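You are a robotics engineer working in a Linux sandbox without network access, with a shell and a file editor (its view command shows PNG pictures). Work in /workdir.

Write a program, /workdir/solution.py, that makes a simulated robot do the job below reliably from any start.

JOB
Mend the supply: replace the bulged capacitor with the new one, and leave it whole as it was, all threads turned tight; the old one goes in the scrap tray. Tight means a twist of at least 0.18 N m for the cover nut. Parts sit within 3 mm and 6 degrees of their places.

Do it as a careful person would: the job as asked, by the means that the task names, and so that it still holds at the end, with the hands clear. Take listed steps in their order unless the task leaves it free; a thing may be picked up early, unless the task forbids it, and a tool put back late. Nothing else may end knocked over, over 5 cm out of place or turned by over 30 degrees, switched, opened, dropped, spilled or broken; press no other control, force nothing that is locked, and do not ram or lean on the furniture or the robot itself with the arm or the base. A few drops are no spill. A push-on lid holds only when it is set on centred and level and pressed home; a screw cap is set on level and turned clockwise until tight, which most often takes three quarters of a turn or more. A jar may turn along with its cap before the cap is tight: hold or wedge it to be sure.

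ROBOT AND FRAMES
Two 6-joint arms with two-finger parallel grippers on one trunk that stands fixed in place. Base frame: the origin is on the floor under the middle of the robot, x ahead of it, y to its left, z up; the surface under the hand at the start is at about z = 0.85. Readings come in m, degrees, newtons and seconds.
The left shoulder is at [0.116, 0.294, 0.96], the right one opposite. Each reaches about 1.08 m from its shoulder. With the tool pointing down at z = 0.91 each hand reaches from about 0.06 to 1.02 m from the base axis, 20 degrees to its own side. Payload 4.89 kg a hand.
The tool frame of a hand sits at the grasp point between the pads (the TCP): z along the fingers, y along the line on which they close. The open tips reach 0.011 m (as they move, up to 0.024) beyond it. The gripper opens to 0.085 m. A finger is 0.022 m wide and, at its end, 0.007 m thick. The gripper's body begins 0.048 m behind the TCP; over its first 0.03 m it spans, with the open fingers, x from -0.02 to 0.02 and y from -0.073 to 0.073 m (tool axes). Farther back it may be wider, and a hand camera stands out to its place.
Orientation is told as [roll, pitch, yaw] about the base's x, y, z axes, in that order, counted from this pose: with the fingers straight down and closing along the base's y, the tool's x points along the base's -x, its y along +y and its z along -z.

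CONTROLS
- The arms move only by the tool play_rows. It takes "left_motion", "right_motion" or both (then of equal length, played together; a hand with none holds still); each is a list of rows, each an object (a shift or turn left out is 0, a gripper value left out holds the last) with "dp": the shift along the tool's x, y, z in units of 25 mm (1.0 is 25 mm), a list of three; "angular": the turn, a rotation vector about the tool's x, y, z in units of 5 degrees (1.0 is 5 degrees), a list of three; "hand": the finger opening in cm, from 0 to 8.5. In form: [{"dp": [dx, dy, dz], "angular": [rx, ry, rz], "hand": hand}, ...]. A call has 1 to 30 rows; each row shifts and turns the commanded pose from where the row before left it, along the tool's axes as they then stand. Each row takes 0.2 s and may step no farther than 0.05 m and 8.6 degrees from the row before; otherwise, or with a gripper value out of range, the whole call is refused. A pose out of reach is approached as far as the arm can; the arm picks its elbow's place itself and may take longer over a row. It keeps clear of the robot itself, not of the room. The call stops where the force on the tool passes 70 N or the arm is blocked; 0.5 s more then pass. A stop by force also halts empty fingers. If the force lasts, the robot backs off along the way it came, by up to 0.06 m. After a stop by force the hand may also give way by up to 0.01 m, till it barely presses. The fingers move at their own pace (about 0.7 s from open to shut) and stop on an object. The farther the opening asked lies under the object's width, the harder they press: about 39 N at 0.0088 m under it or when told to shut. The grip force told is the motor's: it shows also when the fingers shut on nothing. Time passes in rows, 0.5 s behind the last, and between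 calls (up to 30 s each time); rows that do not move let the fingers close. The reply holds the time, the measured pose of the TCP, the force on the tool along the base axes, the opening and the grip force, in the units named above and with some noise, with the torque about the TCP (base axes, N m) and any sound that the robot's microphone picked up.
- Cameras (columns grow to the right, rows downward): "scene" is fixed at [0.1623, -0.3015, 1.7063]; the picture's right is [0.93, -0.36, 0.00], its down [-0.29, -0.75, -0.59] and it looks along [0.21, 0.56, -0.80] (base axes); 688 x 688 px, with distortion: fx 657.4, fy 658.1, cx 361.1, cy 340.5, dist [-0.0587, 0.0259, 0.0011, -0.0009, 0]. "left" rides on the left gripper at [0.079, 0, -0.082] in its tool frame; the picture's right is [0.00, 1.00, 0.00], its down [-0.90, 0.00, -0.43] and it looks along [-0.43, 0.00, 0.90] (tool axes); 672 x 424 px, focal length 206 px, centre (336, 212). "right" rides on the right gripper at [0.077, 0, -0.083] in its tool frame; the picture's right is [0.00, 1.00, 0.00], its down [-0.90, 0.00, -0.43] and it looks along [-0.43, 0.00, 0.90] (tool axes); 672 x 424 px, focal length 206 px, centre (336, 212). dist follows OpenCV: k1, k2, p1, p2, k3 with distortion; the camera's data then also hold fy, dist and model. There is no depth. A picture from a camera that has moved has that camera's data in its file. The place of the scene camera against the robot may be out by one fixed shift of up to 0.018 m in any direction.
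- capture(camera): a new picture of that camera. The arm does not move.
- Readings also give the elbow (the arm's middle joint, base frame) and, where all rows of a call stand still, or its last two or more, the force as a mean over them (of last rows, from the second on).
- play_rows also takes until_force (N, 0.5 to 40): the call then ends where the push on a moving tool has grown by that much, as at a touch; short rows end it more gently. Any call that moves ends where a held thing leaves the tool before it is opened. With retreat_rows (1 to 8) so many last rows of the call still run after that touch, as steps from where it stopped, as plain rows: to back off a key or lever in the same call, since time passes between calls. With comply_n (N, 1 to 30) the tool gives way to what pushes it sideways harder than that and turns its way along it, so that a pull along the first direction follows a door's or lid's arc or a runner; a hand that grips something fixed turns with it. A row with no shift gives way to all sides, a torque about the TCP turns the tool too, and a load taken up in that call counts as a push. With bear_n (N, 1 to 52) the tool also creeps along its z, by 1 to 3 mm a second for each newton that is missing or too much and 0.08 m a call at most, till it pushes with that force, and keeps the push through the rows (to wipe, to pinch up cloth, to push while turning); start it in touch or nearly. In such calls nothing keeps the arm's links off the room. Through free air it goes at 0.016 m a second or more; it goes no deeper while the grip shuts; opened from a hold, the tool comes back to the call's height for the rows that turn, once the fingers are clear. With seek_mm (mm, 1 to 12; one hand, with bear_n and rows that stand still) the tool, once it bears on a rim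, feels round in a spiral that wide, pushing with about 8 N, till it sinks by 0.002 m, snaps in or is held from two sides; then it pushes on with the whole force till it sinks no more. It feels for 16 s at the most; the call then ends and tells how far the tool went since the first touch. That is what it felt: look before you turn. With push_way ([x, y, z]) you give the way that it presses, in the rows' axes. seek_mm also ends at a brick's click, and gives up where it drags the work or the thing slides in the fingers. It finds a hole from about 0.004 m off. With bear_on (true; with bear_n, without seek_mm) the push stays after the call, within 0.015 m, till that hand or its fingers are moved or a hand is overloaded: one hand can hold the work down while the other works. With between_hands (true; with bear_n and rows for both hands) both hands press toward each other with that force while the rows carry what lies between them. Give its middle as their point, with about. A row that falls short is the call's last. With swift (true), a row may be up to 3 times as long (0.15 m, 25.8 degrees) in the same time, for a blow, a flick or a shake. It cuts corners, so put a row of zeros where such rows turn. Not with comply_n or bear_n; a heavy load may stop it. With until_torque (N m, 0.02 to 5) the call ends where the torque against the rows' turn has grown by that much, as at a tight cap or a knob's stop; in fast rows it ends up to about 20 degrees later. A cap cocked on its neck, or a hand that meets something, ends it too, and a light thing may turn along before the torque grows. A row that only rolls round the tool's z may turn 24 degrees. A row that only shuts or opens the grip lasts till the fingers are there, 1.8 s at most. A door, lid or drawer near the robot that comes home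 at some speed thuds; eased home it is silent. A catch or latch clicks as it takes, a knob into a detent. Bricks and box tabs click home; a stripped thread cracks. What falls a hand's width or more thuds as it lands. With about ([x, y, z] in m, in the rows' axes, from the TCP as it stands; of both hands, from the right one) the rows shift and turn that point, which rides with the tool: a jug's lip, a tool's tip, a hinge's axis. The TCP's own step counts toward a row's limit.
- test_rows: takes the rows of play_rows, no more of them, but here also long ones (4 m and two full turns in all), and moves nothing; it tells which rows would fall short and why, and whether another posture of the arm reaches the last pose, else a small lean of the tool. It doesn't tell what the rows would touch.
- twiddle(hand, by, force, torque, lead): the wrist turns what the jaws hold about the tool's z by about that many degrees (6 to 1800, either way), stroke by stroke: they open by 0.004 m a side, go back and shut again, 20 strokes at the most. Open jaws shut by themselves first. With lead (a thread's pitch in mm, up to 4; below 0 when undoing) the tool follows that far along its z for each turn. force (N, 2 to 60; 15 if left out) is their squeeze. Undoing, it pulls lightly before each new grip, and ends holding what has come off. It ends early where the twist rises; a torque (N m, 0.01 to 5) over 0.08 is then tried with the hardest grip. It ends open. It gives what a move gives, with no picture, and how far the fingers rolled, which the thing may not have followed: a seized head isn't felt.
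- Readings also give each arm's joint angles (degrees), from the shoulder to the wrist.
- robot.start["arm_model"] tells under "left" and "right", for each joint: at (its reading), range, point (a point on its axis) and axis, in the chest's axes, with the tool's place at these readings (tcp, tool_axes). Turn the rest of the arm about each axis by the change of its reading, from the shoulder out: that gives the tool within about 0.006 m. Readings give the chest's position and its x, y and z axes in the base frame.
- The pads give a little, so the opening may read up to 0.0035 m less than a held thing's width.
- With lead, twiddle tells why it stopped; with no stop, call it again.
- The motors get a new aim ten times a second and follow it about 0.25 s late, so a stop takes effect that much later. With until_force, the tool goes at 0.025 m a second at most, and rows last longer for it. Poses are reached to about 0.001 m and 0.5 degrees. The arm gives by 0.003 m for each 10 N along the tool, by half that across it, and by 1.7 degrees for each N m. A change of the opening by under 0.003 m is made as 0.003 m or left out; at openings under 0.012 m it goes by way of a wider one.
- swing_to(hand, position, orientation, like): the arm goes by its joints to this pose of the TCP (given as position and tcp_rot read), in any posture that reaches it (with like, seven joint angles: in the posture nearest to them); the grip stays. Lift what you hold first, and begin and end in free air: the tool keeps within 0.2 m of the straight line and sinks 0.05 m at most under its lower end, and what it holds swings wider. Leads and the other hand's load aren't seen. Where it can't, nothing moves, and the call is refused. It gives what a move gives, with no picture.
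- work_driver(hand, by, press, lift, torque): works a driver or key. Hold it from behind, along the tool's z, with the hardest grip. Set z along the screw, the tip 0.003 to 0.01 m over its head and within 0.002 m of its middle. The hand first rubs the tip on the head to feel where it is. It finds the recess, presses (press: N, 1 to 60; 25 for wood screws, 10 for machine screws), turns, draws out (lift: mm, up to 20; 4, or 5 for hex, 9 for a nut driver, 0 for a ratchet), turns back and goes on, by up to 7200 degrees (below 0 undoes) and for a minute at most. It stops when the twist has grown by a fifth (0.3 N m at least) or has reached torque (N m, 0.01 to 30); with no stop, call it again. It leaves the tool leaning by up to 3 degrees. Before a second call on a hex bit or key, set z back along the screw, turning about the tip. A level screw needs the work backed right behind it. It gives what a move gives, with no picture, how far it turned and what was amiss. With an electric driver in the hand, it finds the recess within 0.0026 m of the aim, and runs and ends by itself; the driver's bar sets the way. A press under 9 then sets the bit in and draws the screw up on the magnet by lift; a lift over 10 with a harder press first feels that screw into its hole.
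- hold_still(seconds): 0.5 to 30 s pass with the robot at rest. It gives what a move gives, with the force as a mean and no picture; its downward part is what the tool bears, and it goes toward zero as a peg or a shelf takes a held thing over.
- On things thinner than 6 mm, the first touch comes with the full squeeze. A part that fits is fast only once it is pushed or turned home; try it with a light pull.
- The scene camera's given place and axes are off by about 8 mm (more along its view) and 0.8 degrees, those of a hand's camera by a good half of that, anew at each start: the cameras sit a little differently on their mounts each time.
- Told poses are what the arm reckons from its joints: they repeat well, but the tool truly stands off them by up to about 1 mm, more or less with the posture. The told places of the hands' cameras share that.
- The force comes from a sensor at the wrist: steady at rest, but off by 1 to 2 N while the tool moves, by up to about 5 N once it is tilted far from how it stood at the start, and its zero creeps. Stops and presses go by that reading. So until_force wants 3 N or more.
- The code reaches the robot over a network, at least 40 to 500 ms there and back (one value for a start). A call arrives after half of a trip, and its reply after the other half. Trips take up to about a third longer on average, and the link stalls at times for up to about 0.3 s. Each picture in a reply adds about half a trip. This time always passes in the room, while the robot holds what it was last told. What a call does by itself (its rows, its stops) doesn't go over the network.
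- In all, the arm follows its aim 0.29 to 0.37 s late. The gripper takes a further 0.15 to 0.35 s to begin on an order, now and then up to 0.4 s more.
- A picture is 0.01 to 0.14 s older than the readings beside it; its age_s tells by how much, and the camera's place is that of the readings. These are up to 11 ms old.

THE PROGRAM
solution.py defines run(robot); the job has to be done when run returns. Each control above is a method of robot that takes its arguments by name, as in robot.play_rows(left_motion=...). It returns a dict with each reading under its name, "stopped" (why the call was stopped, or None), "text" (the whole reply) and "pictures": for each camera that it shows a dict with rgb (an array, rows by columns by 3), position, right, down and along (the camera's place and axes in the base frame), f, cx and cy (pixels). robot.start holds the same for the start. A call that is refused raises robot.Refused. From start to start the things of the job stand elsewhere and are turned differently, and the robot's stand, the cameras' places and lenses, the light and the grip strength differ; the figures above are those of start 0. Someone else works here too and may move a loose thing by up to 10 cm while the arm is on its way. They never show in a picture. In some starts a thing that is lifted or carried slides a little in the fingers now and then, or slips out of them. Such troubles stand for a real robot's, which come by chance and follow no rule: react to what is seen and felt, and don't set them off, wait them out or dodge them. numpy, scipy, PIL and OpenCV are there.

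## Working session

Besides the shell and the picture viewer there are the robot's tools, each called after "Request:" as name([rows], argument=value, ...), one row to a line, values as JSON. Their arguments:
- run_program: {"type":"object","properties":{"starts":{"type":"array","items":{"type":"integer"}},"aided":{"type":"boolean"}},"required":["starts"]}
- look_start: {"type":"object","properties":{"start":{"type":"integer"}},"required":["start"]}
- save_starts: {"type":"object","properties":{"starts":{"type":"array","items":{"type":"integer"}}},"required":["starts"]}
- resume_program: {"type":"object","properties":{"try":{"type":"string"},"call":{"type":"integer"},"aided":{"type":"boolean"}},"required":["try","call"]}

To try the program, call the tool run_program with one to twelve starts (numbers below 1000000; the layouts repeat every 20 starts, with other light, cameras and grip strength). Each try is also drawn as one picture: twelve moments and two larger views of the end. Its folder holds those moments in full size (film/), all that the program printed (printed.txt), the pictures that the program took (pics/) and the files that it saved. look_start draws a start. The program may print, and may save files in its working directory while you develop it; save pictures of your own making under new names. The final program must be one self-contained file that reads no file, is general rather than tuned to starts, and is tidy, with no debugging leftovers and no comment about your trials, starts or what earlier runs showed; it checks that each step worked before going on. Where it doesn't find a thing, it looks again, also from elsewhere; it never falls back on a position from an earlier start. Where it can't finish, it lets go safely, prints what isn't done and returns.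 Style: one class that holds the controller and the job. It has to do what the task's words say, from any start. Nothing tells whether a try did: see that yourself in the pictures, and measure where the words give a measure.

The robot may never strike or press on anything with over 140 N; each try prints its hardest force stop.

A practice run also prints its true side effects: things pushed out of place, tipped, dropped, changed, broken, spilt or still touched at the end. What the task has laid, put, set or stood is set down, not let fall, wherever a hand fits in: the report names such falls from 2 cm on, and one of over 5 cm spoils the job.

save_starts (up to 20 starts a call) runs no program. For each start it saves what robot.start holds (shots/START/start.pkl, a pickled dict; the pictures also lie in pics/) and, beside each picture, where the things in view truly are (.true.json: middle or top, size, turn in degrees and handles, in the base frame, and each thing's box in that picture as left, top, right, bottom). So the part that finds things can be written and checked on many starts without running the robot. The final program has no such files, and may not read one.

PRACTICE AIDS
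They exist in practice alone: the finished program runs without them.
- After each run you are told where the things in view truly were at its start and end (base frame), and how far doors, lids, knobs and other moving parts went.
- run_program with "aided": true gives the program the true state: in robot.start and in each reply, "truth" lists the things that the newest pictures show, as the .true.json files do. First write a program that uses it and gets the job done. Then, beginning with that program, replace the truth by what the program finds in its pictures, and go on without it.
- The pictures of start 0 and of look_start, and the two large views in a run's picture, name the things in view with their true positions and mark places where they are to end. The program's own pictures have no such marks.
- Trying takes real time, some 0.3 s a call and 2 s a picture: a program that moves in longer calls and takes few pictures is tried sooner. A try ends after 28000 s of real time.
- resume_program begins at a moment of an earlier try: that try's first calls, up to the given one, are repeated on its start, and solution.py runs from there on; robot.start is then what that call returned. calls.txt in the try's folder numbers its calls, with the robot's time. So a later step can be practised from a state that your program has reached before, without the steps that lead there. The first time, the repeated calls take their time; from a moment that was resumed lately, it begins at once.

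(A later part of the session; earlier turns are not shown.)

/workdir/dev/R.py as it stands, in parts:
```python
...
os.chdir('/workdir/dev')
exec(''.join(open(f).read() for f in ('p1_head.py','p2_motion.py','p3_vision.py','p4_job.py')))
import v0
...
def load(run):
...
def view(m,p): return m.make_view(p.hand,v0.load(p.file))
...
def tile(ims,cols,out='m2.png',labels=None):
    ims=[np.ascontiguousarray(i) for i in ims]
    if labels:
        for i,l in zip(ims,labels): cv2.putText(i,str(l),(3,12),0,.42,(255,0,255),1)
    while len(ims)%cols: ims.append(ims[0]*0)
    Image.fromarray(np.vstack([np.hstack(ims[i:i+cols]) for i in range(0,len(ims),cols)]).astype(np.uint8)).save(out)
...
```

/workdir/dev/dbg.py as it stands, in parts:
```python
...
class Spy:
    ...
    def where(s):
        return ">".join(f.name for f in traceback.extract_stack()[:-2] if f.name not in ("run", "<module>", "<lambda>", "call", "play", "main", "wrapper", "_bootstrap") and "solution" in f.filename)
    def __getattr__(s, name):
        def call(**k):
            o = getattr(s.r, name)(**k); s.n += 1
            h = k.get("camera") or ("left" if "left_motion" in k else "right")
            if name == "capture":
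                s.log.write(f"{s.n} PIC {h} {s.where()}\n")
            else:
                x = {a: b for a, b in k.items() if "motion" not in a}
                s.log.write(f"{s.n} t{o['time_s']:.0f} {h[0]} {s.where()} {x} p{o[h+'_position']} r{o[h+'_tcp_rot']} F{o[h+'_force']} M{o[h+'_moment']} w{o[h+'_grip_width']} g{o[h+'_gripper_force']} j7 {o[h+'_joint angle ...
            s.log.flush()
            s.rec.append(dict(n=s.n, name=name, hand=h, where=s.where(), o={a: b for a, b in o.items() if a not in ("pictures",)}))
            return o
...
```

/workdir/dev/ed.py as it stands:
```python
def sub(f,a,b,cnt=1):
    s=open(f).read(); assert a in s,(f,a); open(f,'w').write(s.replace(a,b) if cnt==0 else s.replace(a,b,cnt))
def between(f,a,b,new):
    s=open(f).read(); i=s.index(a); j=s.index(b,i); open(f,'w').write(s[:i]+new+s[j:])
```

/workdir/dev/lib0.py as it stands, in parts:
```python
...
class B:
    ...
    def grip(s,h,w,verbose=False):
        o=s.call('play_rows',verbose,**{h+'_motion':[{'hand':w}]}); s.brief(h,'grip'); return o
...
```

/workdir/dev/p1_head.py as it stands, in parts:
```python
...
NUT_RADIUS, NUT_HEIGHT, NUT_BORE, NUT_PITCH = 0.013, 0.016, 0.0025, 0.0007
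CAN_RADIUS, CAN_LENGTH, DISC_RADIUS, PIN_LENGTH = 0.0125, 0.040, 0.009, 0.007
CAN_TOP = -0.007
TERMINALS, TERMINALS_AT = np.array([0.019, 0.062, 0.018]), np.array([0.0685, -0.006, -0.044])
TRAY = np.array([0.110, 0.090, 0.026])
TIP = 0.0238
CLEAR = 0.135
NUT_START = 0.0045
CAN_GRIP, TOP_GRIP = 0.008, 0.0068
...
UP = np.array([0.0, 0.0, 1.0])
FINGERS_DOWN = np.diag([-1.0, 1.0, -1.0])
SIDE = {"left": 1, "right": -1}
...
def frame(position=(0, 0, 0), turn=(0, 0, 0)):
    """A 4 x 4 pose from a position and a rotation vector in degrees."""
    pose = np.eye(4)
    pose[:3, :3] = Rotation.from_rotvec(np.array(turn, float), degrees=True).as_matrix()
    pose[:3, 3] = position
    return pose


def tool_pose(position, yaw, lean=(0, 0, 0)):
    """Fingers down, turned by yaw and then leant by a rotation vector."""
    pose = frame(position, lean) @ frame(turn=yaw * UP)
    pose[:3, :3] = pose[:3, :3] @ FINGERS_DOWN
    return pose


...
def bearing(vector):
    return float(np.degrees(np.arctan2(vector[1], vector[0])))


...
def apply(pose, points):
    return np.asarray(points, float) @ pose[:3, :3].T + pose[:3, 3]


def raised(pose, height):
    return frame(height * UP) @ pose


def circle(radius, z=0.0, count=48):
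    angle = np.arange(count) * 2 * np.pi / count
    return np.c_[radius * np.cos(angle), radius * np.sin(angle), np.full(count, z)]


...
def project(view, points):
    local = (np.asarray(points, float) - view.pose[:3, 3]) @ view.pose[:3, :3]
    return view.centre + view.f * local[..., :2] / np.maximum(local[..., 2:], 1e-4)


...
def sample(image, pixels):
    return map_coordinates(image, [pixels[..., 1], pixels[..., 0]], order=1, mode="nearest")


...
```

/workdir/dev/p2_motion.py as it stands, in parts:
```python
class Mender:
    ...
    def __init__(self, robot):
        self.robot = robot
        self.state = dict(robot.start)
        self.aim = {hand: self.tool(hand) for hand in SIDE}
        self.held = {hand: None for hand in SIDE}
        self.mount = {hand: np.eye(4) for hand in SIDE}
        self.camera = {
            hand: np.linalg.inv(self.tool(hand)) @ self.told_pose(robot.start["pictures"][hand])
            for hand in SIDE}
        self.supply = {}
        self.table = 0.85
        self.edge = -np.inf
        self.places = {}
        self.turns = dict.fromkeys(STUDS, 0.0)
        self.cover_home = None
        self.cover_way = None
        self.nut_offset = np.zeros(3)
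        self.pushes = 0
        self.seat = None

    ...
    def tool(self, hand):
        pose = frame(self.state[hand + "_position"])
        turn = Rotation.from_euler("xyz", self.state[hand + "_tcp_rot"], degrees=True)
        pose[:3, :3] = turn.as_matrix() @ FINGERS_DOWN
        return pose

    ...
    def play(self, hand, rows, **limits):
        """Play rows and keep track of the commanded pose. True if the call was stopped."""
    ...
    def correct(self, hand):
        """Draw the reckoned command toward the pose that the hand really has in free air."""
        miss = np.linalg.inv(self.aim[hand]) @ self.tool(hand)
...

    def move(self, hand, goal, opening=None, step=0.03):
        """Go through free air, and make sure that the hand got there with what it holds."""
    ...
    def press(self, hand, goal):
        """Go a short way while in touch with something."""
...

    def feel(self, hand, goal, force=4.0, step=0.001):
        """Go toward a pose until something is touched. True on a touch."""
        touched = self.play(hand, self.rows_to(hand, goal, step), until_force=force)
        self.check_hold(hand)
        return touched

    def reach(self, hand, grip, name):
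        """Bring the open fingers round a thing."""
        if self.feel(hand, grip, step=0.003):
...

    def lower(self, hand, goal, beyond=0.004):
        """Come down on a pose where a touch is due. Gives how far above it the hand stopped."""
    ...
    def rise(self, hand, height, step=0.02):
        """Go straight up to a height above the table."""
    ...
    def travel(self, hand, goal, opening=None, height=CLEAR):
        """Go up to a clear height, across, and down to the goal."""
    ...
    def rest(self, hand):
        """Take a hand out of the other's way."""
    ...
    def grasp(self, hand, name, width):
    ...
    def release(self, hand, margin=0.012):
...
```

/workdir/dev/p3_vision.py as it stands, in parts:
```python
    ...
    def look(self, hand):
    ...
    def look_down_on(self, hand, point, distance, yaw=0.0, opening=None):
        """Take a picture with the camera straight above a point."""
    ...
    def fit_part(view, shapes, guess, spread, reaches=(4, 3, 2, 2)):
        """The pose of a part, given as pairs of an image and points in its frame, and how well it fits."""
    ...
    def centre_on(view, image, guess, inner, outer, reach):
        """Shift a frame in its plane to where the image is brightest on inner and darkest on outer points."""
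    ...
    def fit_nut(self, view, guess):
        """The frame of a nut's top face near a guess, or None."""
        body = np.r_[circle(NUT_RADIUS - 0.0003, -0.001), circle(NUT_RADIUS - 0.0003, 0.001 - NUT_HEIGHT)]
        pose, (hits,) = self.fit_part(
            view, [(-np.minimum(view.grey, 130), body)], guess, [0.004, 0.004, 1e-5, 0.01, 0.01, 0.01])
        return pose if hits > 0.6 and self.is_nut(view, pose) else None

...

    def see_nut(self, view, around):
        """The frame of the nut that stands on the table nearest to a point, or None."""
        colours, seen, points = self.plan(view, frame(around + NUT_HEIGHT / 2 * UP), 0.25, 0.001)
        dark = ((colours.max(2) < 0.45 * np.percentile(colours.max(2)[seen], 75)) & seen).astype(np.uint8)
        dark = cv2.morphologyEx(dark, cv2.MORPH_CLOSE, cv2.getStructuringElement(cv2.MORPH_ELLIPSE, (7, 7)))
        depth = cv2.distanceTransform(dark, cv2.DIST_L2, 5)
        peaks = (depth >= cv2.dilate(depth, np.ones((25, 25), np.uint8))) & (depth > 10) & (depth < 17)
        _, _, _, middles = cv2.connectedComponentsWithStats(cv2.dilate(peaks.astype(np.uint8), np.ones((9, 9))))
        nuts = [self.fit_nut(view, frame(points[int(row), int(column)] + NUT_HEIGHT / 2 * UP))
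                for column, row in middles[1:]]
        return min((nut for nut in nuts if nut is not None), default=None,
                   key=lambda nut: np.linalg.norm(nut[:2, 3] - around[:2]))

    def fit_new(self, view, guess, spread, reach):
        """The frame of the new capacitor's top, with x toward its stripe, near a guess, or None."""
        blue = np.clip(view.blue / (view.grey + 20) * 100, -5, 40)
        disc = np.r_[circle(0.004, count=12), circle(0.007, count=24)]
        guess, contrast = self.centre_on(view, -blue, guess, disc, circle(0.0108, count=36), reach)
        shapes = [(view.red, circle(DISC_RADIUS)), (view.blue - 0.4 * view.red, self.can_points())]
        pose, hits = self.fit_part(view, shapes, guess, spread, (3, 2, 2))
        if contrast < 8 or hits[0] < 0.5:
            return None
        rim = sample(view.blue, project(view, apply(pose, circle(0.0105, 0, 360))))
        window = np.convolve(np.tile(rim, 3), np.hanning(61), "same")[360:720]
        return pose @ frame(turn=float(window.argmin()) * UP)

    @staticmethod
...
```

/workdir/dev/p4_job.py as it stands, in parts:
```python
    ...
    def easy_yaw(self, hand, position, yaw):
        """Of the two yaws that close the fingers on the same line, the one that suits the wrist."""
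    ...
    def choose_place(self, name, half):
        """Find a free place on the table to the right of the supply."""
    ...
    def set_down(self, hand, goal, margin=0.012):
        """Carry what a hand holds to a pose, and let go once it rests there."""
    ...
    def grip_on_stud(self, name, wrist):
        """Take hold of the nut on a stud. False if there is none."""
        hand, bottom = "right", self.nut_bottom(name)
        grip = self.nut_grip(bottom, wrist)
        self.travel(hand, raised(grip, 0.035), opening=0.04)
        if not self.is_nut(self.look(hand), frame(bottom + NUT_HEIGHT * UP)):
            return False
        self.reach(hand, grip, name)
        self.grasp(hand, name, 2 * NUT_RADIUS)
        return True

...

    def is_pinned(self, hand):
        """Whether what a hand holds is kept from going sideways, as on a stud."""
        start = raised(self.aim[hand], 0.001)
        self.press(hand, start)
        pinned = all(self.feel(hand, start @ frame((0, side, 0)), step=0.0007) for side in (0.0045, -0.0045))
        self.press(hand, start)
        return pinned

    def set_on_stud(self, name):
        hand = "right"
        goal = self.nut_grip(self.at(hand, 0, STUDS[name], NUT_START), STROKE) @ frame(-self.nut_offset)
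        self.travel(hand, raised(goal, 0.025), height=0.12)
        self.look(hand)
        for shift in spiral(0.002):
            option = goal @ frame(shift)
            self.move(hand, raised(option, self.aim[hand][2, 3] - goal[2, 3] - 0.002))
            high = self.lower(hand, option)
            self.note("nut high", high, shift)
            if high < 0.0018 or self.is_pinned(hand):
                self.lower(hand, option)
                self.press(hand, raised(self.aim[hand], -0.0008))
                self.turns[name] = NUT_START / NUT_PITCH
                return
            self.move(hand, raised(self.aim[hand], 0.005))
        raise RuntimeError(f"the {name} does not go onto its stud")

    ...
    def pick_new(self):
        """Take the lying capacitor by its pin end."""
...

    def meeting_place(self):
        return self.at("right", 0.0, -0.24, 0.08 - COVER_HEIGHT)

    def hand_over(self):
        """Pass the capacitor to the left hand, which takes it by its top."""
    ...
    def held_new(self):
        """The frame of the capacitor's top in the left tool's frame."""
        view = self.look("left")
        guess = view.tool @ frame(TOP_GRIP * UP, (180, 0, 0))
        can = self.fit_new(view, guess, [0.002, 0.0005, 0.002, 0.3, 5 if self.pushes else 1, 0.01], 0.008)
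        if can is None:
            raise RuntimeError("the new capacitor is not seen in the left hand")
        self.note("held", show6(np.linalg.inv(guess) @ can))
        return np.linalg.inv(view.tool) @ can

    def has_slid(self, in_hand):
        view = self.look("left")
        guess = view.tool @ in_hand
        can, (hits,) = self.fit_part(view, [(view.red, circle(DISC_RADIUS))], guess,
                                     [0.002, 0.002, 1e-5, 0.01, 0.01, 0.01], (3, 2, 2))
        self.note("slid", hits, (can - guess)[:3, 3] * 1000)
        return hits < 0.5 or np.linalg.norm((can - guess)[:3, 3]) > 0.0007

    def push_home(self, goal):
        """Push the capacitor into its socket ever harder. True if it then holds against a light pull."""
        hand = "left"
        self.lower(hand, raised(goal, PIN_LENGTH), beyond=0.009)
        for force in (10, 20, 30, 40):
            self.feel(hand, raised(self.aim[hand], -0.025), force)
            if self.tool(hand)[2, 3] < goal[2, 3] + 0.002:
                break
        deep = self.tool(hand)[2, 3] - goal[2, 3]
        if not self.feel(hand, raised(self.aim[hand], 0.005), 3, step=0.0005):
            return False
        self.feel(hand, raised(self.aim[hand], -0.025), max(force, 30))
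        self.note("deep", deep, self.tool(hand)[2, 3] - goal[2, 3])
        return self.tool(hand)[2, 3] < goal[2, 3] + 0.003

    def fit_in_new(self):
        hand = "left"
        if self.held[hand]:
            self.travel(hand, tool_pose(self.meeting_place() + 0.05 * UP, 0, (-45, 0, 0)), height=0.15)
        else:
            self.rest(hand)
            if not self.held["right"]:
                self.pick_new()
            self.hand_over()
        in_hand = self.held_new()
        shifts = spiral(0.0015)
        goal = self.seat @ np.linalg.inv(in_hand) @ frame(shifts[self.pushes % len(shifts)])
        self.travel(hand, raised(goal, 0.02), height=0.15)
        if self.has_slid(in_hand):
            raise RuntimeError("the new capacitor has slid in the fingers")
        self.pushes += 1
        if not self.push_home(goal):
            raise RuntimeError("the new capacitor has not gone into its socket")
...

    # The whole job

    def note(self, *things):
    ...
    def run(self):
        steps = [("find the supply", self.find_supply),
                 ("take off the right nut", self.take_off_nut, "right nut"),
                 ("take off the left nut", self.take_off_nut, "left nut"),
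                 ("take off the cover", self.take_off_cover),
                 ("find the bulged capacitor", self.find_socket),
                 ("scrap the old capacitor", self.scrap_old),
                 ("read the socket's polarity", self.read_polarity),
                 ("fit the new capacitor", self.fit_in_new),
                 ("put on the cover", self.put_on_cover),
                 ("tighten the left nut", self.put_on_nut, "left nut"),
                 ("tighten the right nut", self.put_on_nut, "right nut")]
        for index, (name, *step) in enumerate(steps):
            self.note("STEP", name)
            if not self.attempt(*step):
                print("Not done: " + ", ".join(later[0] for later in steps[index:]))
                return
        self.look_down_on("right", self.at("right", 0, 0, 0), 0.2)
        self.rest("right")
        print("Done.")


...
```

View /workdir/dev/m2.png

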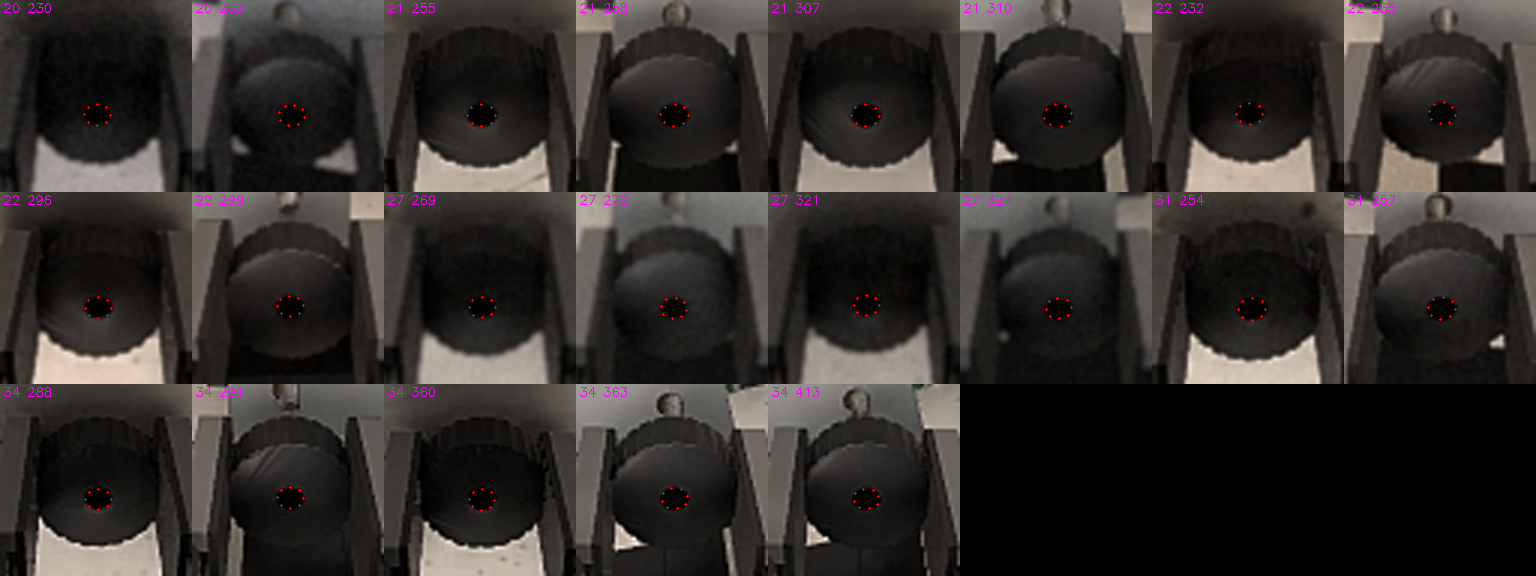

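```bash
cd /workdir && cat > solution.py <<'E'
import numpy as np
def run(robot):
    def go(tag,rows,**k):
        o=robot.play_rows(left_motion=rows,**k)
        print(tag,np.round(np.array(o['left_position'])*1e3,1).tolist(),o['left_tcp_rot'],o['left_force'],o['left_gripper_force'],o.get('heard') or '',(o['stopped'] or '')[:90]); return o
    go('shift',[{'dp':[-0.04,0,0.16]}])
    go('touch',[{'dp':[0,0,0.04]}]*16,until_force=4)
    for n in (8,14,20,24,28,32,36):
        o=go(f'bear{n}',[{}]*10,bear_n=n)
        if o.get('heard'): break
    print(o['text'][-300:])
    for i in range(3): print(robot.hold_still(seconds=0.5)['left_moment'])
E
```

```text
(no output)
```

Request:
resume_program(try="019_start22", call=191, aided=true)

```text
start 22: the program ran to its end; ended at 450 s after 10 calls; force stops 0; side effects: ps new is still touched; picture: runs/020_start22/film.png
truly, at the start (base frame, m): capacitor cover middle [0.416, 0.06, 0.908], turned -90.0 degrees; smoothing capacitor middle [0.416, 0.106, 0.89], turned -90.0 degrees; new capacitor middle [0.498, -0.14, 0.862], turned -98.0 degrees; smoothing capacitor middle [0.416, 0.014, 0.89], turned -90.0 degrees; cover nut middle [0.416, 0.142, 0.928], turned -90.0 degrees; cover nut middle [0.416, -0.022, 0.928], turned -90.0 degrees; bulged capacitor middle [0.416, 0.06, 0.89], turned -90.0 degrees; scrap tray top [0.432, 0.282, 0.854], turned -66.0 degrees; print key middle [0.631, 0.335, 0.907], slid to -0.0 (shut 0.0, open 0.002); printer switch middle [0.633, 0.267, 0.913], slid to 0.0 (shut 0.0, open 0.014); printer lid middle [0.703, 0.3, 0.908], turned to -0.0 degrees (shut 0.0, open 100.0); label printer middle [0.661, 0.3, 0.877], turned -90.0 degrees; 1000 microfarad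 16 volt radial capacitor middle [0.62, 0.449, 0.86], turned 16.0 degrees; 1000 microfarad 16 volt radial capacitor middle [0.62, 0.475, 0.86], turned 8.0 degrees; reject tray middle [0.62, 0.475, 0.861], turned -90.0 degrees; 1000 microfarad 16 volt radial capacitor middle [0.62, 0.501, 0.86], turned 0.0 degrees
truly, at the end (base frame, m): capacitor cover middle [0.436, -0.38, 0.862], turned -90.0 degrees; smoothing capacitor middle [0.416, 0.106, 0.89], turned -90.0 degrees; new capacitor middle [0.416, 0.06, 0.89], turned -92.0 degrees; smoothing capacitor middle [0.416, 0.014, 0.89], turned -90.0 degrees; cover nut middle [0.505, -0.231, 0.858], turned -139.0 degrees; cover nut middle [0.436, -0.239, 0.858], turned -56.0 degrees; bulged capacitor middle [0.424, 0.298, 0.867], turned -156.0 degrees; scrap tray top [0.431, 0.283, 0.854], turned -66.0 degrees; parts scale tare button middle [0.589, 0.045, 0.869], slid to -0.0 (shut 0.0, open 0.002); small foam holder middle [0.443, -0.15, 0.86], turned -71.0 degrees; scrap tray middle [0.431, 0.283, 0.863], turned -66.0 degrees; tester cover middle [0.614, -0.078, 0.92], turned to -0.0 degrees (shut 0.0, open 100.0); parts scale middle [0.675, 0.1, 0.859], turned -90.0 degrees; tester start key middle [0.608, -0.165, 0.902], slid to -0.0 (shut 0.0, open 0.002); printer switch middle [0.633, 0.267, 0.913], slid to 0.0 (shut 0.0, open 0.014); capacitor tester middle [0.66, -0.14, 0.9], turned -90.0 degrees
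truly, parts that move: print key slides from 0 (shut) to 2 (open) mm: -0 at the start, -0 to -0 on the way, -0 at the end; printer switch slides from 0 (shut) to 14 (open) mm: 0 at the start, 0 to 0 on the way, 0 at the end; printer lid turns from 0 (shut) to 100 (open) degrees: -0 at the start, -0 to -0 on the way, -0 at the end; tester switch slides from 0 (shut) to 14 (open) mm: 0 at the start, 0 to 0 on the way, 0 at the end; parts scale tare button slides from 0 (shut) to 2 (open) mm: -0 at the start, -0 to -0 on the way, -0 at the end; tester cover turns from 0 (shut) to 100 (open) degrees: -0 at the start, -0 to -0 on the way, -0 at the end; tester start key slides from 0 (shut) to 2 (open) mm: -0 at the start, -0 to -0 on the way, -0 at the end; tester dial turns from 0 (shut) to 120 (open) degrees: 0 at the start, 0 to 0 on the way, 0 at the end
shift [415.3, 60.5, 936.6] [0.0, 0.5, 7.0] [-0.3, 0.8, 0.9] 34.8  
touch [414.9, 60.1, 928.0] [0.0, 0.5, 7.1] [0.2, 0.3, 1.2] 35.8  stopped in row 13 (left hand): the force on the tool changed by as much as was asked; the 
bear8 [415.0, 60.0, 927.7] [0.0, 0.5, 7.1] [-1.3, 1.1, 8.3] 35.2  
bear14 [415.3, 60.1, 926.2] [0.1, 0.5, 7.3] [-2.6, 2.4, 15.9] 34.2  
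bear20 [415.1, 60.3, 926.1] [-0.2, 0.2, 7.2] [-1.3, 1.3, 18.1] 34.3  
bear24 [415.6, 60.4, 925.0] [-0.2, 0.1, 7.3] [-2.9, 2.1, 25.1] 34.5  
bear28 [415.6, 59.9, 919.9] [-0.1, -0.2, 7.3] [-2.9, 5.1, 29.7] 34.4 snap 
: 0.0
right_joint angles: [-28.6, -16.8, 0.0, 103.2, 86.8, 90.0, -28.3]
right_elbow: [-0.045, -0.3549, 1.367]
left joints allow a turn about the tool's z of: [210.0, -130.0]
chest position: [-0.0003, 0.0, 0.96]
chest axes: [[1.0, 0.0, 0.0005], [0.0, 1.0, -0.0001], [-0.0005, 0.0001, 1.0]]
heard: snap
[0.06, -0.08, 0.27]
[0.02, -0.09, 0.26]
[0.03, -0.08, 0.26]
```

```bash
cd /workdir && cat > solution.py <<'E'
import numpy as np
def run(robot):
    def go(tag,rows,**k):
        o=robot.play_rows(left_motion=rows,**k)
        print(tag,np.round(np.array(o['left_position'])*1e3,1).tolist(),o['left_tcp_rot'],o['left_force'],o['left_moment'][2],o.get('heard') or '',(o['stopped'] or '')[:90]); return o
    go('shift',[{'dp':[0.06,0.05,0.16]}])
    go('touch',[{'dp':[0,0,0.04]}]*16,until_force=4)
    o=go('seek',[{}]*10,bear_n=12,seek_mm=4)
    print(o['text'][:400])
    for n in (16,20,24,28,32):
        o=go(f'bear{n}',[{}]*10,bear_n=n,comply_n=2)
        if o.get('heard'): break
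E
```

```text
(no output)
```

Request:
resume_program(try="019_start22", call=191, aided=true)

```text
start 22: the program ran to its end; ended at 455 s after 8 calls; force stops 0; side effects: ps new is still touched; picture: runs/021_start22/film.png
truly, at the start (base frame, m): capacitor cover middle [0.416, 0.06, 0.908], turned -90.0 degrees; smoothing capacitor middle [0.416, 0.106, 0.89], turned -90.0 degrees; new capacitor middle [0.498, -0.14, 0.862], turned -98.0 degrees; smoothing capacitor middle [0.416, 0.014, 0.89], turned -90.0 degrees; cover nut middle [0.416, 0.142, 0.928], turned -90.0 degrees; cover nut middle [0.416, -0.022, 0.928], turned -90.0 degrees; bulged capacitor middle [0.416, 0.06, 0.89], turned -90.0 degrees; scrap tray top [0.432, 0.282, 0.854], turned -66.0 degrees; print key middle [0.631, 0.335, 0.907], slid to -0.0 (shut 0.0, open 0.002); printer switch middle [0.633, 0.267, 0.913], slid to 0.0 (shut 0.0, open 0.014); printer lid middle [0.703, 0.3, 0.908], turned to -0.0 degrees (shut 0.0, open 100.0); label printer middle [0.661, 0.3, 0.877], turned -90.0 degrees; 1000 microfarad 16 volt radial capacitor middle [0.62, 0.449, 0.86], turned 16.0 degrees; 1000 microfarad 16 volt radial capacitor middle [0.62, 0.475, 0.86], turned 8.0 degrees; reject tray middle [0.62, 0.475, 0.861], turned -90.0 degrees; 1000 microfarad 16 volt radial capacitor middle [0.62, 0.501, 0.86], turned 0.0 degrees
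truly, at the end (base frame, m): capacitor cover middle [0.436, -0.38, 0.862], turned -90.0 degrees; smoothing capacitor middle [0.416, 0.106, 0.89], turned -90.0 degrees; new capacitor middle [0.415, 0.059, 0.89], turned -90.0 degrees; smoothing capacitor middle [0.416, 0.014, 0.89], turned -90.0 degrees; cover nut middle [0.505, -0.231, 0.858], turned -139.0 degrees; cover nut middle [0.436, -0.239, 0.858], turned -56.0 degrees; bulged capacitor middle [0.424, 0.298, 0.867], turned -156.0 degrees; scrap tray top [0.431, 0.283, 0.854], turned -66.0 degrees; parts scale tare button middle [0.589, 0.045, 0.869], slid to -0.0 (shut 0.0, open 0.002); small foam holder middle [0.443, -0.15, 0.86], turned -71.0 degrees; scrap tray middle [0.431, 0.283, 0.863], turned -66.0 degrees; tester cover middle [0.614, -0.078, 0.92], turned to -0.0 degrees (shut 0.0, open 100.0); parts scale middle [0.675, 0.1, 0.859], turned -90.0 degrees; tester start key middle [0.608, -0.165, 0.902], slid to -0.0 (shut 0.0, open 0.002); printer switch middle [0.633, 0.267, 0.913], slid to 0.0 (shut 0.0, open 0.014); capacitor tester middle [0.66, -0.14, 0.9], turned -90.0 degrees
truly, parts that move: print key slides from 0 (shut) to 2 (open) mm: -0 at the start, -0 to -0 on the way, -0 at the end; printer switch slides from 0 (shut) to 14 (open) mm: 0 at the start, 0 to 0 on the way, 0 at the end; printer lid turns from 0 (shut) to 100 (open) degrees: -0 at the start, -0 to -0 on the way, -0 at the end; parts scale tare button slides from 0 (shut) to 2 (open) mm: -0 at the start, -0 to -0 on the way, -0 at the end; tester cover turns from 0 (shut) to 100 (open) degrees: -0 at the start, -0 to -0 on the way, -0 at the end; tester start key slides from 0 (shut) to 2 (open) mm: -0 at the start,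 -0 to -0 on the way, -0 at the end
shift [412.0, 61.6, 937.2] [0.0, 0.5, 7.0] [0.2, 0.9, 0.8] 0.03  
touch [411.9, 61.3, 927.0] [0.0, 0.5, 7.0] [0.3, 0.3, 1.1] 0.02  stopped in row 14 (left hand): the force on the tool changed by as much as was asked; the 
seek [412.9, 58.0, 924.7] [1.4, 0.7, 10.9] [0.3, 1.6, 1.5] 0.04  stopped in row 10 (left hand): it sank and bears again, or is held from two sides; the com
time_s: 441.0
left_position: [0.4129, 0.058, 0.9247]
left_tcp_rot: [1.4, 0.7, 10.9]
left_force: [0.3, 1.6, 1.5]
left_mean force: [-0.22, 0.22, 8.58]
left_moment: [-0.1, -0.02, 0.04]
left_grip_width: 0.0245
left_gripper_force: 35.2
left_joint angles: [30.6, 8.7, 0.0, 113.9, 121.1, 90.6, 41.5]
left_elbow: [0.111, 0.3811, 1.38]
right_position: [0.4492, -0.4795, 1.1506]
right_tcp_rot: [-0.2, -0.4, -0.
bear16 [413.0, 58.0, 924.0] [1.5, 0.6, 10.9] [-0.6, 1.8, 16.6] 0.03  
bear20 [412.8, 58.1, 923.5] [1.4, 0.5, 10.9] [-0.3, 0.7, 19.3] 0.03  
bear24 [413.0, 58.3, 920.9] [1.3, 0.6, 10.9] [-0.9, 1.1, 25.1] 0.03  
bear28 [413.1, 58.4, 920.8] [1.3, 0.6, 10.9] [-1.3, 1.6, 27.5] 0.04  
bear32 [413.4, 58.6, 920.4] [1.2, 0.3, 10.9] [2.1, 2.1, 31.9] 0.04 snap
```

```bash
cd /workdir/dev && cat > t7.py <<'E'
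from R import *
def cross(v,pose):
    rings=np.array([sample(v.grey,project(v,apply(pose,circle(r,0,180)))) for r in np.linspace(.003,.0068,6)]).mean(0)
    rings=rings/np.convolve(np.tile(rings,3),np.ones(45)/45,'same')[180:360]
    f=-rings.reshape(4,45).mean(0); f=np.maximum(f-np.percentile(f,65),0)
    z=(f*np.exp(2j*np.pi*np.arange(45)/45)).sum()
    return np.degrees(np.angle(z))/4, abs(z)
for run in [f'019_start{s}' for s in (20,21,22,27,31,34)]+['018_start8','018_start12']:
    m,P=load(run); out=[]
    for p in P:
        if p.hand=='left' and ('held_new' in p.where or 'has_slid' in p.where):
            v=view(m,p); c=m.fit_new(v,v.tool@frame(TOP_GRIP*UP,(180,0,0)),[0.002, 0.0005, 0.002, 0.3, 1, 0.01],.008)
            if c is not None: out.append(np.round(cross(v,c),1).tolist())
        if p.hand=='left' and p.where.endswith('fit_in_new>look_down_on>look'):
            v=view(m,p); c,h=m.fit_part(v,[(v.red,circle(DISC_RADIUS))],m.seat,[.002,.002,1e-5,.01,.01,.01],(3,2,2))
            out.append(('seated',np.round(cross(v,c),1).tolist()))
    print(run,out)
E
python3 t7.py
```

```text
019_start20 [[19.1, 1.5], [19.3, 1.2], ('seated', [19.9, 1.3])]
019_start21 [[21.4, 1.6], [20.3, 1.5], ('seated', [19.9, 1.3])]
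019_start22 [[15.6, 2.0], [18.7, 1.9], ('seated', [20.0, 1.5])]
019_start27 [[21.5, 1.5], [20.9, 1.5], ('seated', [20.1, 1.2])]
019_start31 [[18.9, 1.3], [20.0, 1.3], ('seated', [19.9, 1.2])]
019_start34 [[19.4, 2.1], [20.3, 2.0], ('seated', [20.3, 1.5])]
018_start8 [[19.4, 2.3], [19.7, 2.3], ('seated', [20.0, 1.8])]
018_start12 [[18.8, 1.4], [19.4, 1.3], ('seated', [20.0, 1.2])]
```

```bash
cd /workdir && cat > solution.py <<'E'
import numpy as np
def run(robot):
    def go(tag,rows,**k):
        o=robot.play_rows(left_motion=rows,**k)
        print(tag,o['time_s'],np.round(np.array(o['left_position'])*1e3,1).tolist(),o['left_tcp_rot'],o['left_force'],o['left_moment'][2],o.get('heard') or '',(o['stopped'] or '')[30:230]); return o
    go('shift',[{'dp':[-0.02,0,0.16],'angular':[0,0,-0.8]}])
    go('touch',[{'dp':[0,0,0.04]}]*16,until_force=4)
    o=go('seek',[{}]*3,bear_n=12,seek_mm=4)
    for n in (20,):
        o=go(f'bear{n}',[{}]*8,bear_n=n,comply_n=2)
    go('relax',[{'dp':[0,0,-0.06]}]*4)
    go('pull',[{'dp':[0,0,-0.02]}]*10,until_force=3)
    go('open',[{'hand':3.3}])
    go('up',[{'dp':[0,0,-0.6]}]*3)
    go('shut',[{'hand':0}])
    go('touch',[{'dp':[0,0,0.08]}]*20,until_force=4)
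    for n in (20,30,45):
        o=go(f'bear{n}',[{}]*8,bear_n=n)
    go('up',[{'dp':[0,0,-0.6]}]*3)
E
```

```text
(no output)
```

Request:
resume_program(try="019_start22", call=191, aided=true)

```text
start 22: the program ran to its end; ended at 463 s after 14 calls; force stops 0; side effects: none; picture: runs/022_start22/film.png
truly, at the start (base frame, m): capacitor cover middle [0.416, 0.06, 0.908], turned -90.0 degrees; smoothing capacitor middle [0.416, 0.106, 0.89], turned -90.0 degrees; new capacitor middle [0.498, -0.14, 0.862], turned -98.0 degrees; smoothing capacitor middle [0.416, 0.014, 0.89], turned -90.0 degrees; cover nut middle [0.416, 0.142, 0.928], turned -90.0 degrees; cover nut middle [0.416, -0.022, 0.928], turned -90.0 degrees; bulged capacitor middle [0.416, 0.06, 0.89], turned -90.0 degrees; scrap tray top [0.432, 0.282, 0.854], turned -66.0 degrees; print key middle [0.631, 0.335, 0.907], slid to -0.0 (shut 0.0, open 0.002); printer switch middle [0.633, 0.267, 0.913], slid to 0.0 (shut 0.0, open 0.014); printer lid middle [0.703, 0.3, 0.908], turned to -0.0 degrees (shut 0.0, open 100.0); label printer middle [0.661, 0.3, 0.877], turned -90.0 degrees; 1000 microfarad 16 volt radial capacitor middle [0.62, 0.449, 0.86], turned 16.0 degrees; 1000 microfarad 16 volt radial capacitor middle [0.62, 0.475, 0.86], turned 8.0 degrees; reject tray middle [0.62, 0.475, 0.861], turned -90.0 degrees; 1000 microfarad 16 volt radial capacitor middle [0.62, 0.501, 0.86], turned 0.0 degrees
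truly, at the end (base frame, m): capacitor cover middle [0.436, -0.38, 0.862], turned -90.0 degrees; smoothing capacitor middle [0.416, 0.106, 0.89], turned -90.0 degrees; new capacitor middle [0.416, 0.06, 0.89], turned -90.0 degrees; smoothing capacitor middle [0.416, 0.014, 0.89], turned -90.0 degrees; cover nut middle [0.505, -0.231, 0.858], turned -139.0 degrees; cover nut middle [0.436, -0.239, 0.858], turned -56.0 degrees; bulged capacitor middle [0.424, 0.298, 0.867], turned -156.0 degrees; scrap tray top [0.431, 0.283, 0.854], turned -66.0 degrees; parts scale tare button middle [0.589, 0.045, 0.869], slid to -0.0 (shut 0.0, open 0.002); small foam holder middle [0.443, -0.15, 0.86], turned -71.0 degrees; tester cover middle [0.614, -0.078, 0.92], turned to -0.0 degrees (shut 0.0, open 100.0); scrap tray middle [0.431, 0.283, 0.863], turned -66.0 degrees; parts scale middle [0.675, 0.1, 0.859], turned -90.0 degrees; tester start key middle [0.608, -0.165, 0.902], slid to -0.0 (shut 0.0, open 0.002); printer switch middle [0.633, 0.267, 0.913], slid to 0.0 (shut 0.0, open 0.014); capacitor tester middle [0.66, -0.14, 0.9], turned -90.0 degrees
truly, parts that move: print key slides from 0 (shut) to 2 (open) mm: -0 at the start, -0 to -0 on the way, -0 at the end; printer switch slides from 0 (shut) to 14 (open) mm: 0 at the start, 0 to 0 on the way, 0 at the end; printer lid turns from 0 (shut) to 100 (open) degrees: -0 at the start, -0 to -0 on the way, -0 at the end; parts scale tare button slides from 0 (shut) to 2 (open) mm: -0 at the start, -0 to -0 on the way, -0 at the end; tester cover turns from 0 (shut) to 100 (open) degrees: -0 at the start, -0 to -0 on the way, -0 at the end; tester start key slides from 0 (shut) to 2 (open) mm: -0 at the start, -0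 to -0 on the way, -0 at the end
shift 428.3 [414.0, 60.5, 937.5] [0.0, 0.5, 11.0] [0.0, 0.9, 1.0] 0.03  
touch 431.9 [414.2, 60.3, 926.7] [0.0, 0.4, 11.0] [0.3, 0.6, 0.6] 0.03   the force on the tool changed by as much as was asked; the commanded pose now lies on the row's line, as far along as the tool got
seek 439.0 [415.0, 58.6, 925.4] [1.3, 0.4, 11.0] [0.1, 2.1, 1.5] 0.01  it sank and bears again, or is held from two sides; the commanded pose is now the measured one
bear20 441.5 [415.1, 59.1, 923.7] [0.9, 0.0, 11.0] [0.1, -0.1, 19.8] 0.01  
relax 443.1 [415.0, 59.1, 923.7] [0.9, 0.0, 11.0] [3.4, -2.5, 5.0] 0.01  
pull 445.2 [415.0, 59.1, 923.7] [0.9, 0.0, 11.0] [1.8, -1.0, 0.5] 0.02  the force on the tool changed by as much as was asked; the commanded pose now lies on the row's line, as far along as the tool got
open 446.6 [414.4, 59.6, 923.7] [1.4, 0.3, 11.0] [0.3, 0.7, 0.8] 0.05  
up 448.1 [413.8, 58.8, 969.0] [1.4, 0.3, 11.0] [0.1, 0.8, 0.5] 0.02  
shut 449.7 [413.7, 58.8, 968.8] [1.4, 0.3, 11.0] [0.0, 0.9, 0.7] 0.01  
touch 453.8 [413.9, 58.8, 940.6] [1.5, 0.3, 11.0] [0.4, 0.7, 1.8] 0.04   the force on the tool changed by as much as was asked; the commanded pose now lies on the row's line, as far along as the tool got
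bear20 456.2 [414.2, 58.5, 940.3] [1.2, 0.2, 11.0] [-1.9, 0.5, 20.4] 0.04  
bear30 458.7 [414.1, 59.1, 936.8] [1.3, 0.1, 11.0] [-4.1, 3.3, 29.9] 0.03 snap 
bear45 461.1 [413.9, 59.6, 936.6] [1.2, 0.0, 11.0] [-6.8, 6.0, 44.4] 0.03  
up 462.6 [414.1, 58.7, 963.1] [1.5, 0.3, 11.0] [-0.2, 0.7, 0.8] 0.02
```

```bash
cd /workdir/dev
cat > e4.py <<'E'
from ed import *
sub('p3_vision.py','''        return pose @ frame(turn=float(window.argmin()) * UP)
''','''        pose = pose @ frame(turn=float(window.argmin()) * UP)
        return pose @ frame(turn=(self.vent_angle(view, pose) - VENT_ANGLE + 45) % 90 * UP - 45 * UP)

    @staticmethod
    def vent_angle(view, top):
        """The angle of the cross that is stamped into a capacitor's top."""
        ring = np.mean([sample(view.grey, project(view, apply(top, circle(radius, 0, 180))))
                        for radius in np.linspace(0.003, 0.0068, 6)], axis=0)
        ring /= np.convolve(np.tile(ring, 3), np.ones(45) / 45, "same")[180:360]
        dark = -ring.reshape(4, 45).mean(0)
        lines = np.maximum(dark - np.percentile(dark, 65), 0)
        return np.angle(lines @ np.exp(2j * np.pi * np.arange(45) / 45), deg=True) / 4
''')
sub('p1_head.py','CAN_TOP = -0.007\n','CAN_TOP = -0.007\nVENT_ANGLE = 20\n')
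sub('p3_vision.py','''    def see_nut(self''','''    def see_bore(self, view, guess):
        """The frame of a nut's top face by its bore, seen from close by, or None."""
        dark = -np.minimum(view.grey, 70)
        face = np.r_[circle(0.0045, count=16), circle(0.007, count=16)]
        guess, contrast = self.centre_on(view, dark, guess, circle(0.0012, count=8), face, 0.008)
        pose, (hits,) = self.fit_part(view, [(dark, circle(NUT_BORE))], guess, IN_PLANE, (2, 2))
        return pose if contrast > 3 and hits > 0.6 else None

    def see_nut(self''')
sub('p3_vision.py','''        pose, (hits,) = self.fit_part(
            view, [(-np.minimum(view.grey, 130), body)], guess, [0.004, 0.004, 1e-5, 0.01, 0.01, 0.01])''','''        pose, (hits,) = self.fit_part(view, [(-np.minimum(view.grey, 130), body)], guess, IN_PLANE)''')
sub('p1_head.py','FINGERS_DOWN =','IN_PLANE = [0.004, 0.004, 1e-5, 0.01, 0.01, 0.01]\nFINGERS_DOWN =')
between('p4_job.py','        self.reach(hand, grip, name)\n        view = self.look(hand)','    def is_pinned','''        for _ in range(4):
            self.reach(hand, grip, name)
            top = self.see_bore(self.look(hand), top)
            if top is None:
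                break
            self.note("nut offset", (top - self.tool(hand))[:2, 3] * 1000)
            if np.linalg.norm((top - self.tool(hand))[:2, 3]) < 0.001:
                self.grasp(hand, name, 2 * NUT_RADIUS)
                return
            grip[:2, 3] = top[:2, 3]
            self.move(hand, raised(grip, 0.006))
        raise RuntimeError(f"the {name} is no longer where it was")

''')
sub('p4_job.py',' @ frame(-self.nut_offset)','')
sub('p2_motion.py','        self.nut_offset = np.zeros(3)\n        self.pushes = 0\n','')
between('p4_job.py','    def has_slid','    # The whole job','''    def has_slid(self, in_hand):
        view = self.look("left")
        guess = view.tool @ in_hand
        can, (hits,) = self.fit_part(view, [(view.red, circle(DISC_RADIUS))], guess, IN_PLANE, (3, 2, 2))
        self.note("slid", hits, (can - guess)[:3, 3] * 1000)
        return hits < 0.5 or np.linalg.norm((can - guess)[:3, 3]) > 0.0008

    def plug_in_new(self):
        """Bring the capacitor's pins so far into the socket that it holds against a light pull."""
        hand = "left"
        if self.held[hand]:
            self.travel(hand, tool_pose(self.meeting_place() + 0.05 * UP, 0, (-45, 0, 0)), height=0.15)
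        else:
            self.rest(hand)
            if self.held["right"]:
                self.lay_down_new()
            self.pick_new()
            self.hand_over()
        in_hand = self.held_new()
        goal = raised(self.seat @ np.linalg.inv(in_hand), PIN_LENGTH)
        self.travel(hand, raised(goal, 0.012), height=0.15)
        if self.has_slid(in_hand):
            raise RuntimeError("the new capacitor has slid in the fingers")
        self.lower(hand, goal, beyond=0.009)
        self.play(hand, [{}] * 3, bear_n=12, seek_mm=4)
        self.play(hand, [{}] * 8, bear_n=24, comply_n=2)
        self.ease(hand)
        self.note("deep", self.tool(hand)[2, 3] - goal[2, 3])
        if not self.feel(hand, raised(self.aim[hand], 0.005), 3, step=0.0005):
            raise RuntimeError("the new capacitor has not gone into its socket")
        self.look(hand)
        self.release(hand, 0.008)
        self.rise(hand, CLEAR)

    def press_home_new(self):
        """Press on the capacitor's top with shut fingers until it stands as low as the others."""
        hand, top = "left", self.seat[:3, 3]
        goal = tool_pose(top + TIP * UP, self.easy_yaw(hand, top, bearing(self.seat[:3, 0])))
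        self.travel(hand, raised(goal, 0.03), opening=0)
        self.lower(hand, goal)
        for force in (33, 50):
            self.play(hand, [{}] * 8, bear_n=force, comply_n=3)
            high = self.tool(hand)[2, 3] - goal[2, 3]
            self.note("pressed", high)
            if abs(high) < (0.001 if force < 50 else 0.002):
                break
        else:
            raise RuntimeError("the new capacitor does not go home")
        self.ease(hand)
        self.rise(hand, CLEAR)
        self.look_down_on(hand, top, 0.16, opening=0.085)
        self.rest(hand)

''')
sub('p4_job.py','5 if self.pushes else 1','2')
sub('p4_job.py','''    def meeting_place''','''    def lay_down_new(self):
        self.choose_place("new capacitor", (0.055, 0.045))
        self.set_down("right", tool_pose(self.places["new capacitor"] + (TIP + 0.003) * UP, 0))

    def meeting_place''')
sub('p4_job.py','''("fit the new capacitor", self.fit_in_new),''','''("plug in the new capacitor", self.plug_in_new),
                 ("press it home", self.press_home_new),''')
sub('p2_motion.py','''    def feel(self''','''    def ease(self, hand):
        """Take the push off a hand that bears down on something."""
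        self.aim[hand] = self.tool(hand)
        self.press(hand, raised(self.aim[hand], GIVE * self.state[hand + "_force"][2]))
        self.aim[hand] = self.tool(hand)

    def feel(self''')
sub('p1_head.py','TIP = 0.0238\n','TIP = 0.0238\nGIVE = 0.0003\n')
sub('dbg.py','''h = k.get("camera") or ("left" if "left_motion" in k else "right")''','''h = k.get("camera") or ("left" if "left_motion" in k else "right")''')
E
python3 e4.py && ./build.sh dbg && cat > t7.py <<'E'
from R import *
for run in [f'019_start{s}' for s in (20,21,22,27,31,34)]+['018_start8','018_start12']:
    m,P=load(run); out=[]
    for p in P:
        if p.hand=='left' and ('held_new' in p.where):
            v=view(m,p)
            for pr in (1,2,4):
                c=m.fit_new(v,v.tool@frame(TOP_GRIP*UP,(180,0,0)),[0.002, 0.0005, 0.002, 0.3, pr, 0.01],.008)
                c=np.linalg.inv(v.tool)@c
                out.append((apply(c,[0,0,-.047])*1e3).round(1).tolist()+[round(bearing(c[:3,0]),1)])
            break
    print(run,out)
E
python3 t7.py
```

```text
1158 ../solution.py
019_start20 [[-1.3, 0.2, 54.5, -0.1], [-1.3, 0.2, 54.4, -0.1], [-1.3, 0.2, 54.4, -0.1]]
019_start21 [[-0.9, 0.1, 53.1, -0.4], [-0.9, 0.1, 53.1, -0.4], [-0.9, 0.1, 53.1, -0.4]]
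019_start22 [[-1.2, -0.0, 53.8, 11.4], [-1.3, -0.0, 53.8, 11.4], [-1.3, -0.0, 53.7, 11.4]]
019_start27 [[-3.1, 0.3, 54.6, 100.5], [-3.1, 0.3, 54.5, 100.4], [-3.1, 0.3, 54.4, 100.4]]
019_start31 [[0.5, -0.1, 53.9, 63.1], [0.5, -0.1, 53.9, 63.1], [0.5, -0.1, 53.9, 63.1]]
019_start34 [[-2.4, 0.1, 54.7, -167.4], [-2.4, 0.1, 54.6, -167.4], [-2.4, 0.1, 54.6, -167.4]]
018_start8 [[0.6, 0.1, 54.0, -0.4], [0.6, 0.1, 54.0, -0.4], [0.6, 0.1, 54.0, -0.4]]
018_start12 [[-0.1, 0.4, 53.4, 62.2], [-0.1, 0.4, 53.3, 62.1], [-0.1, 0.4, 53.3, 62.1]]
```

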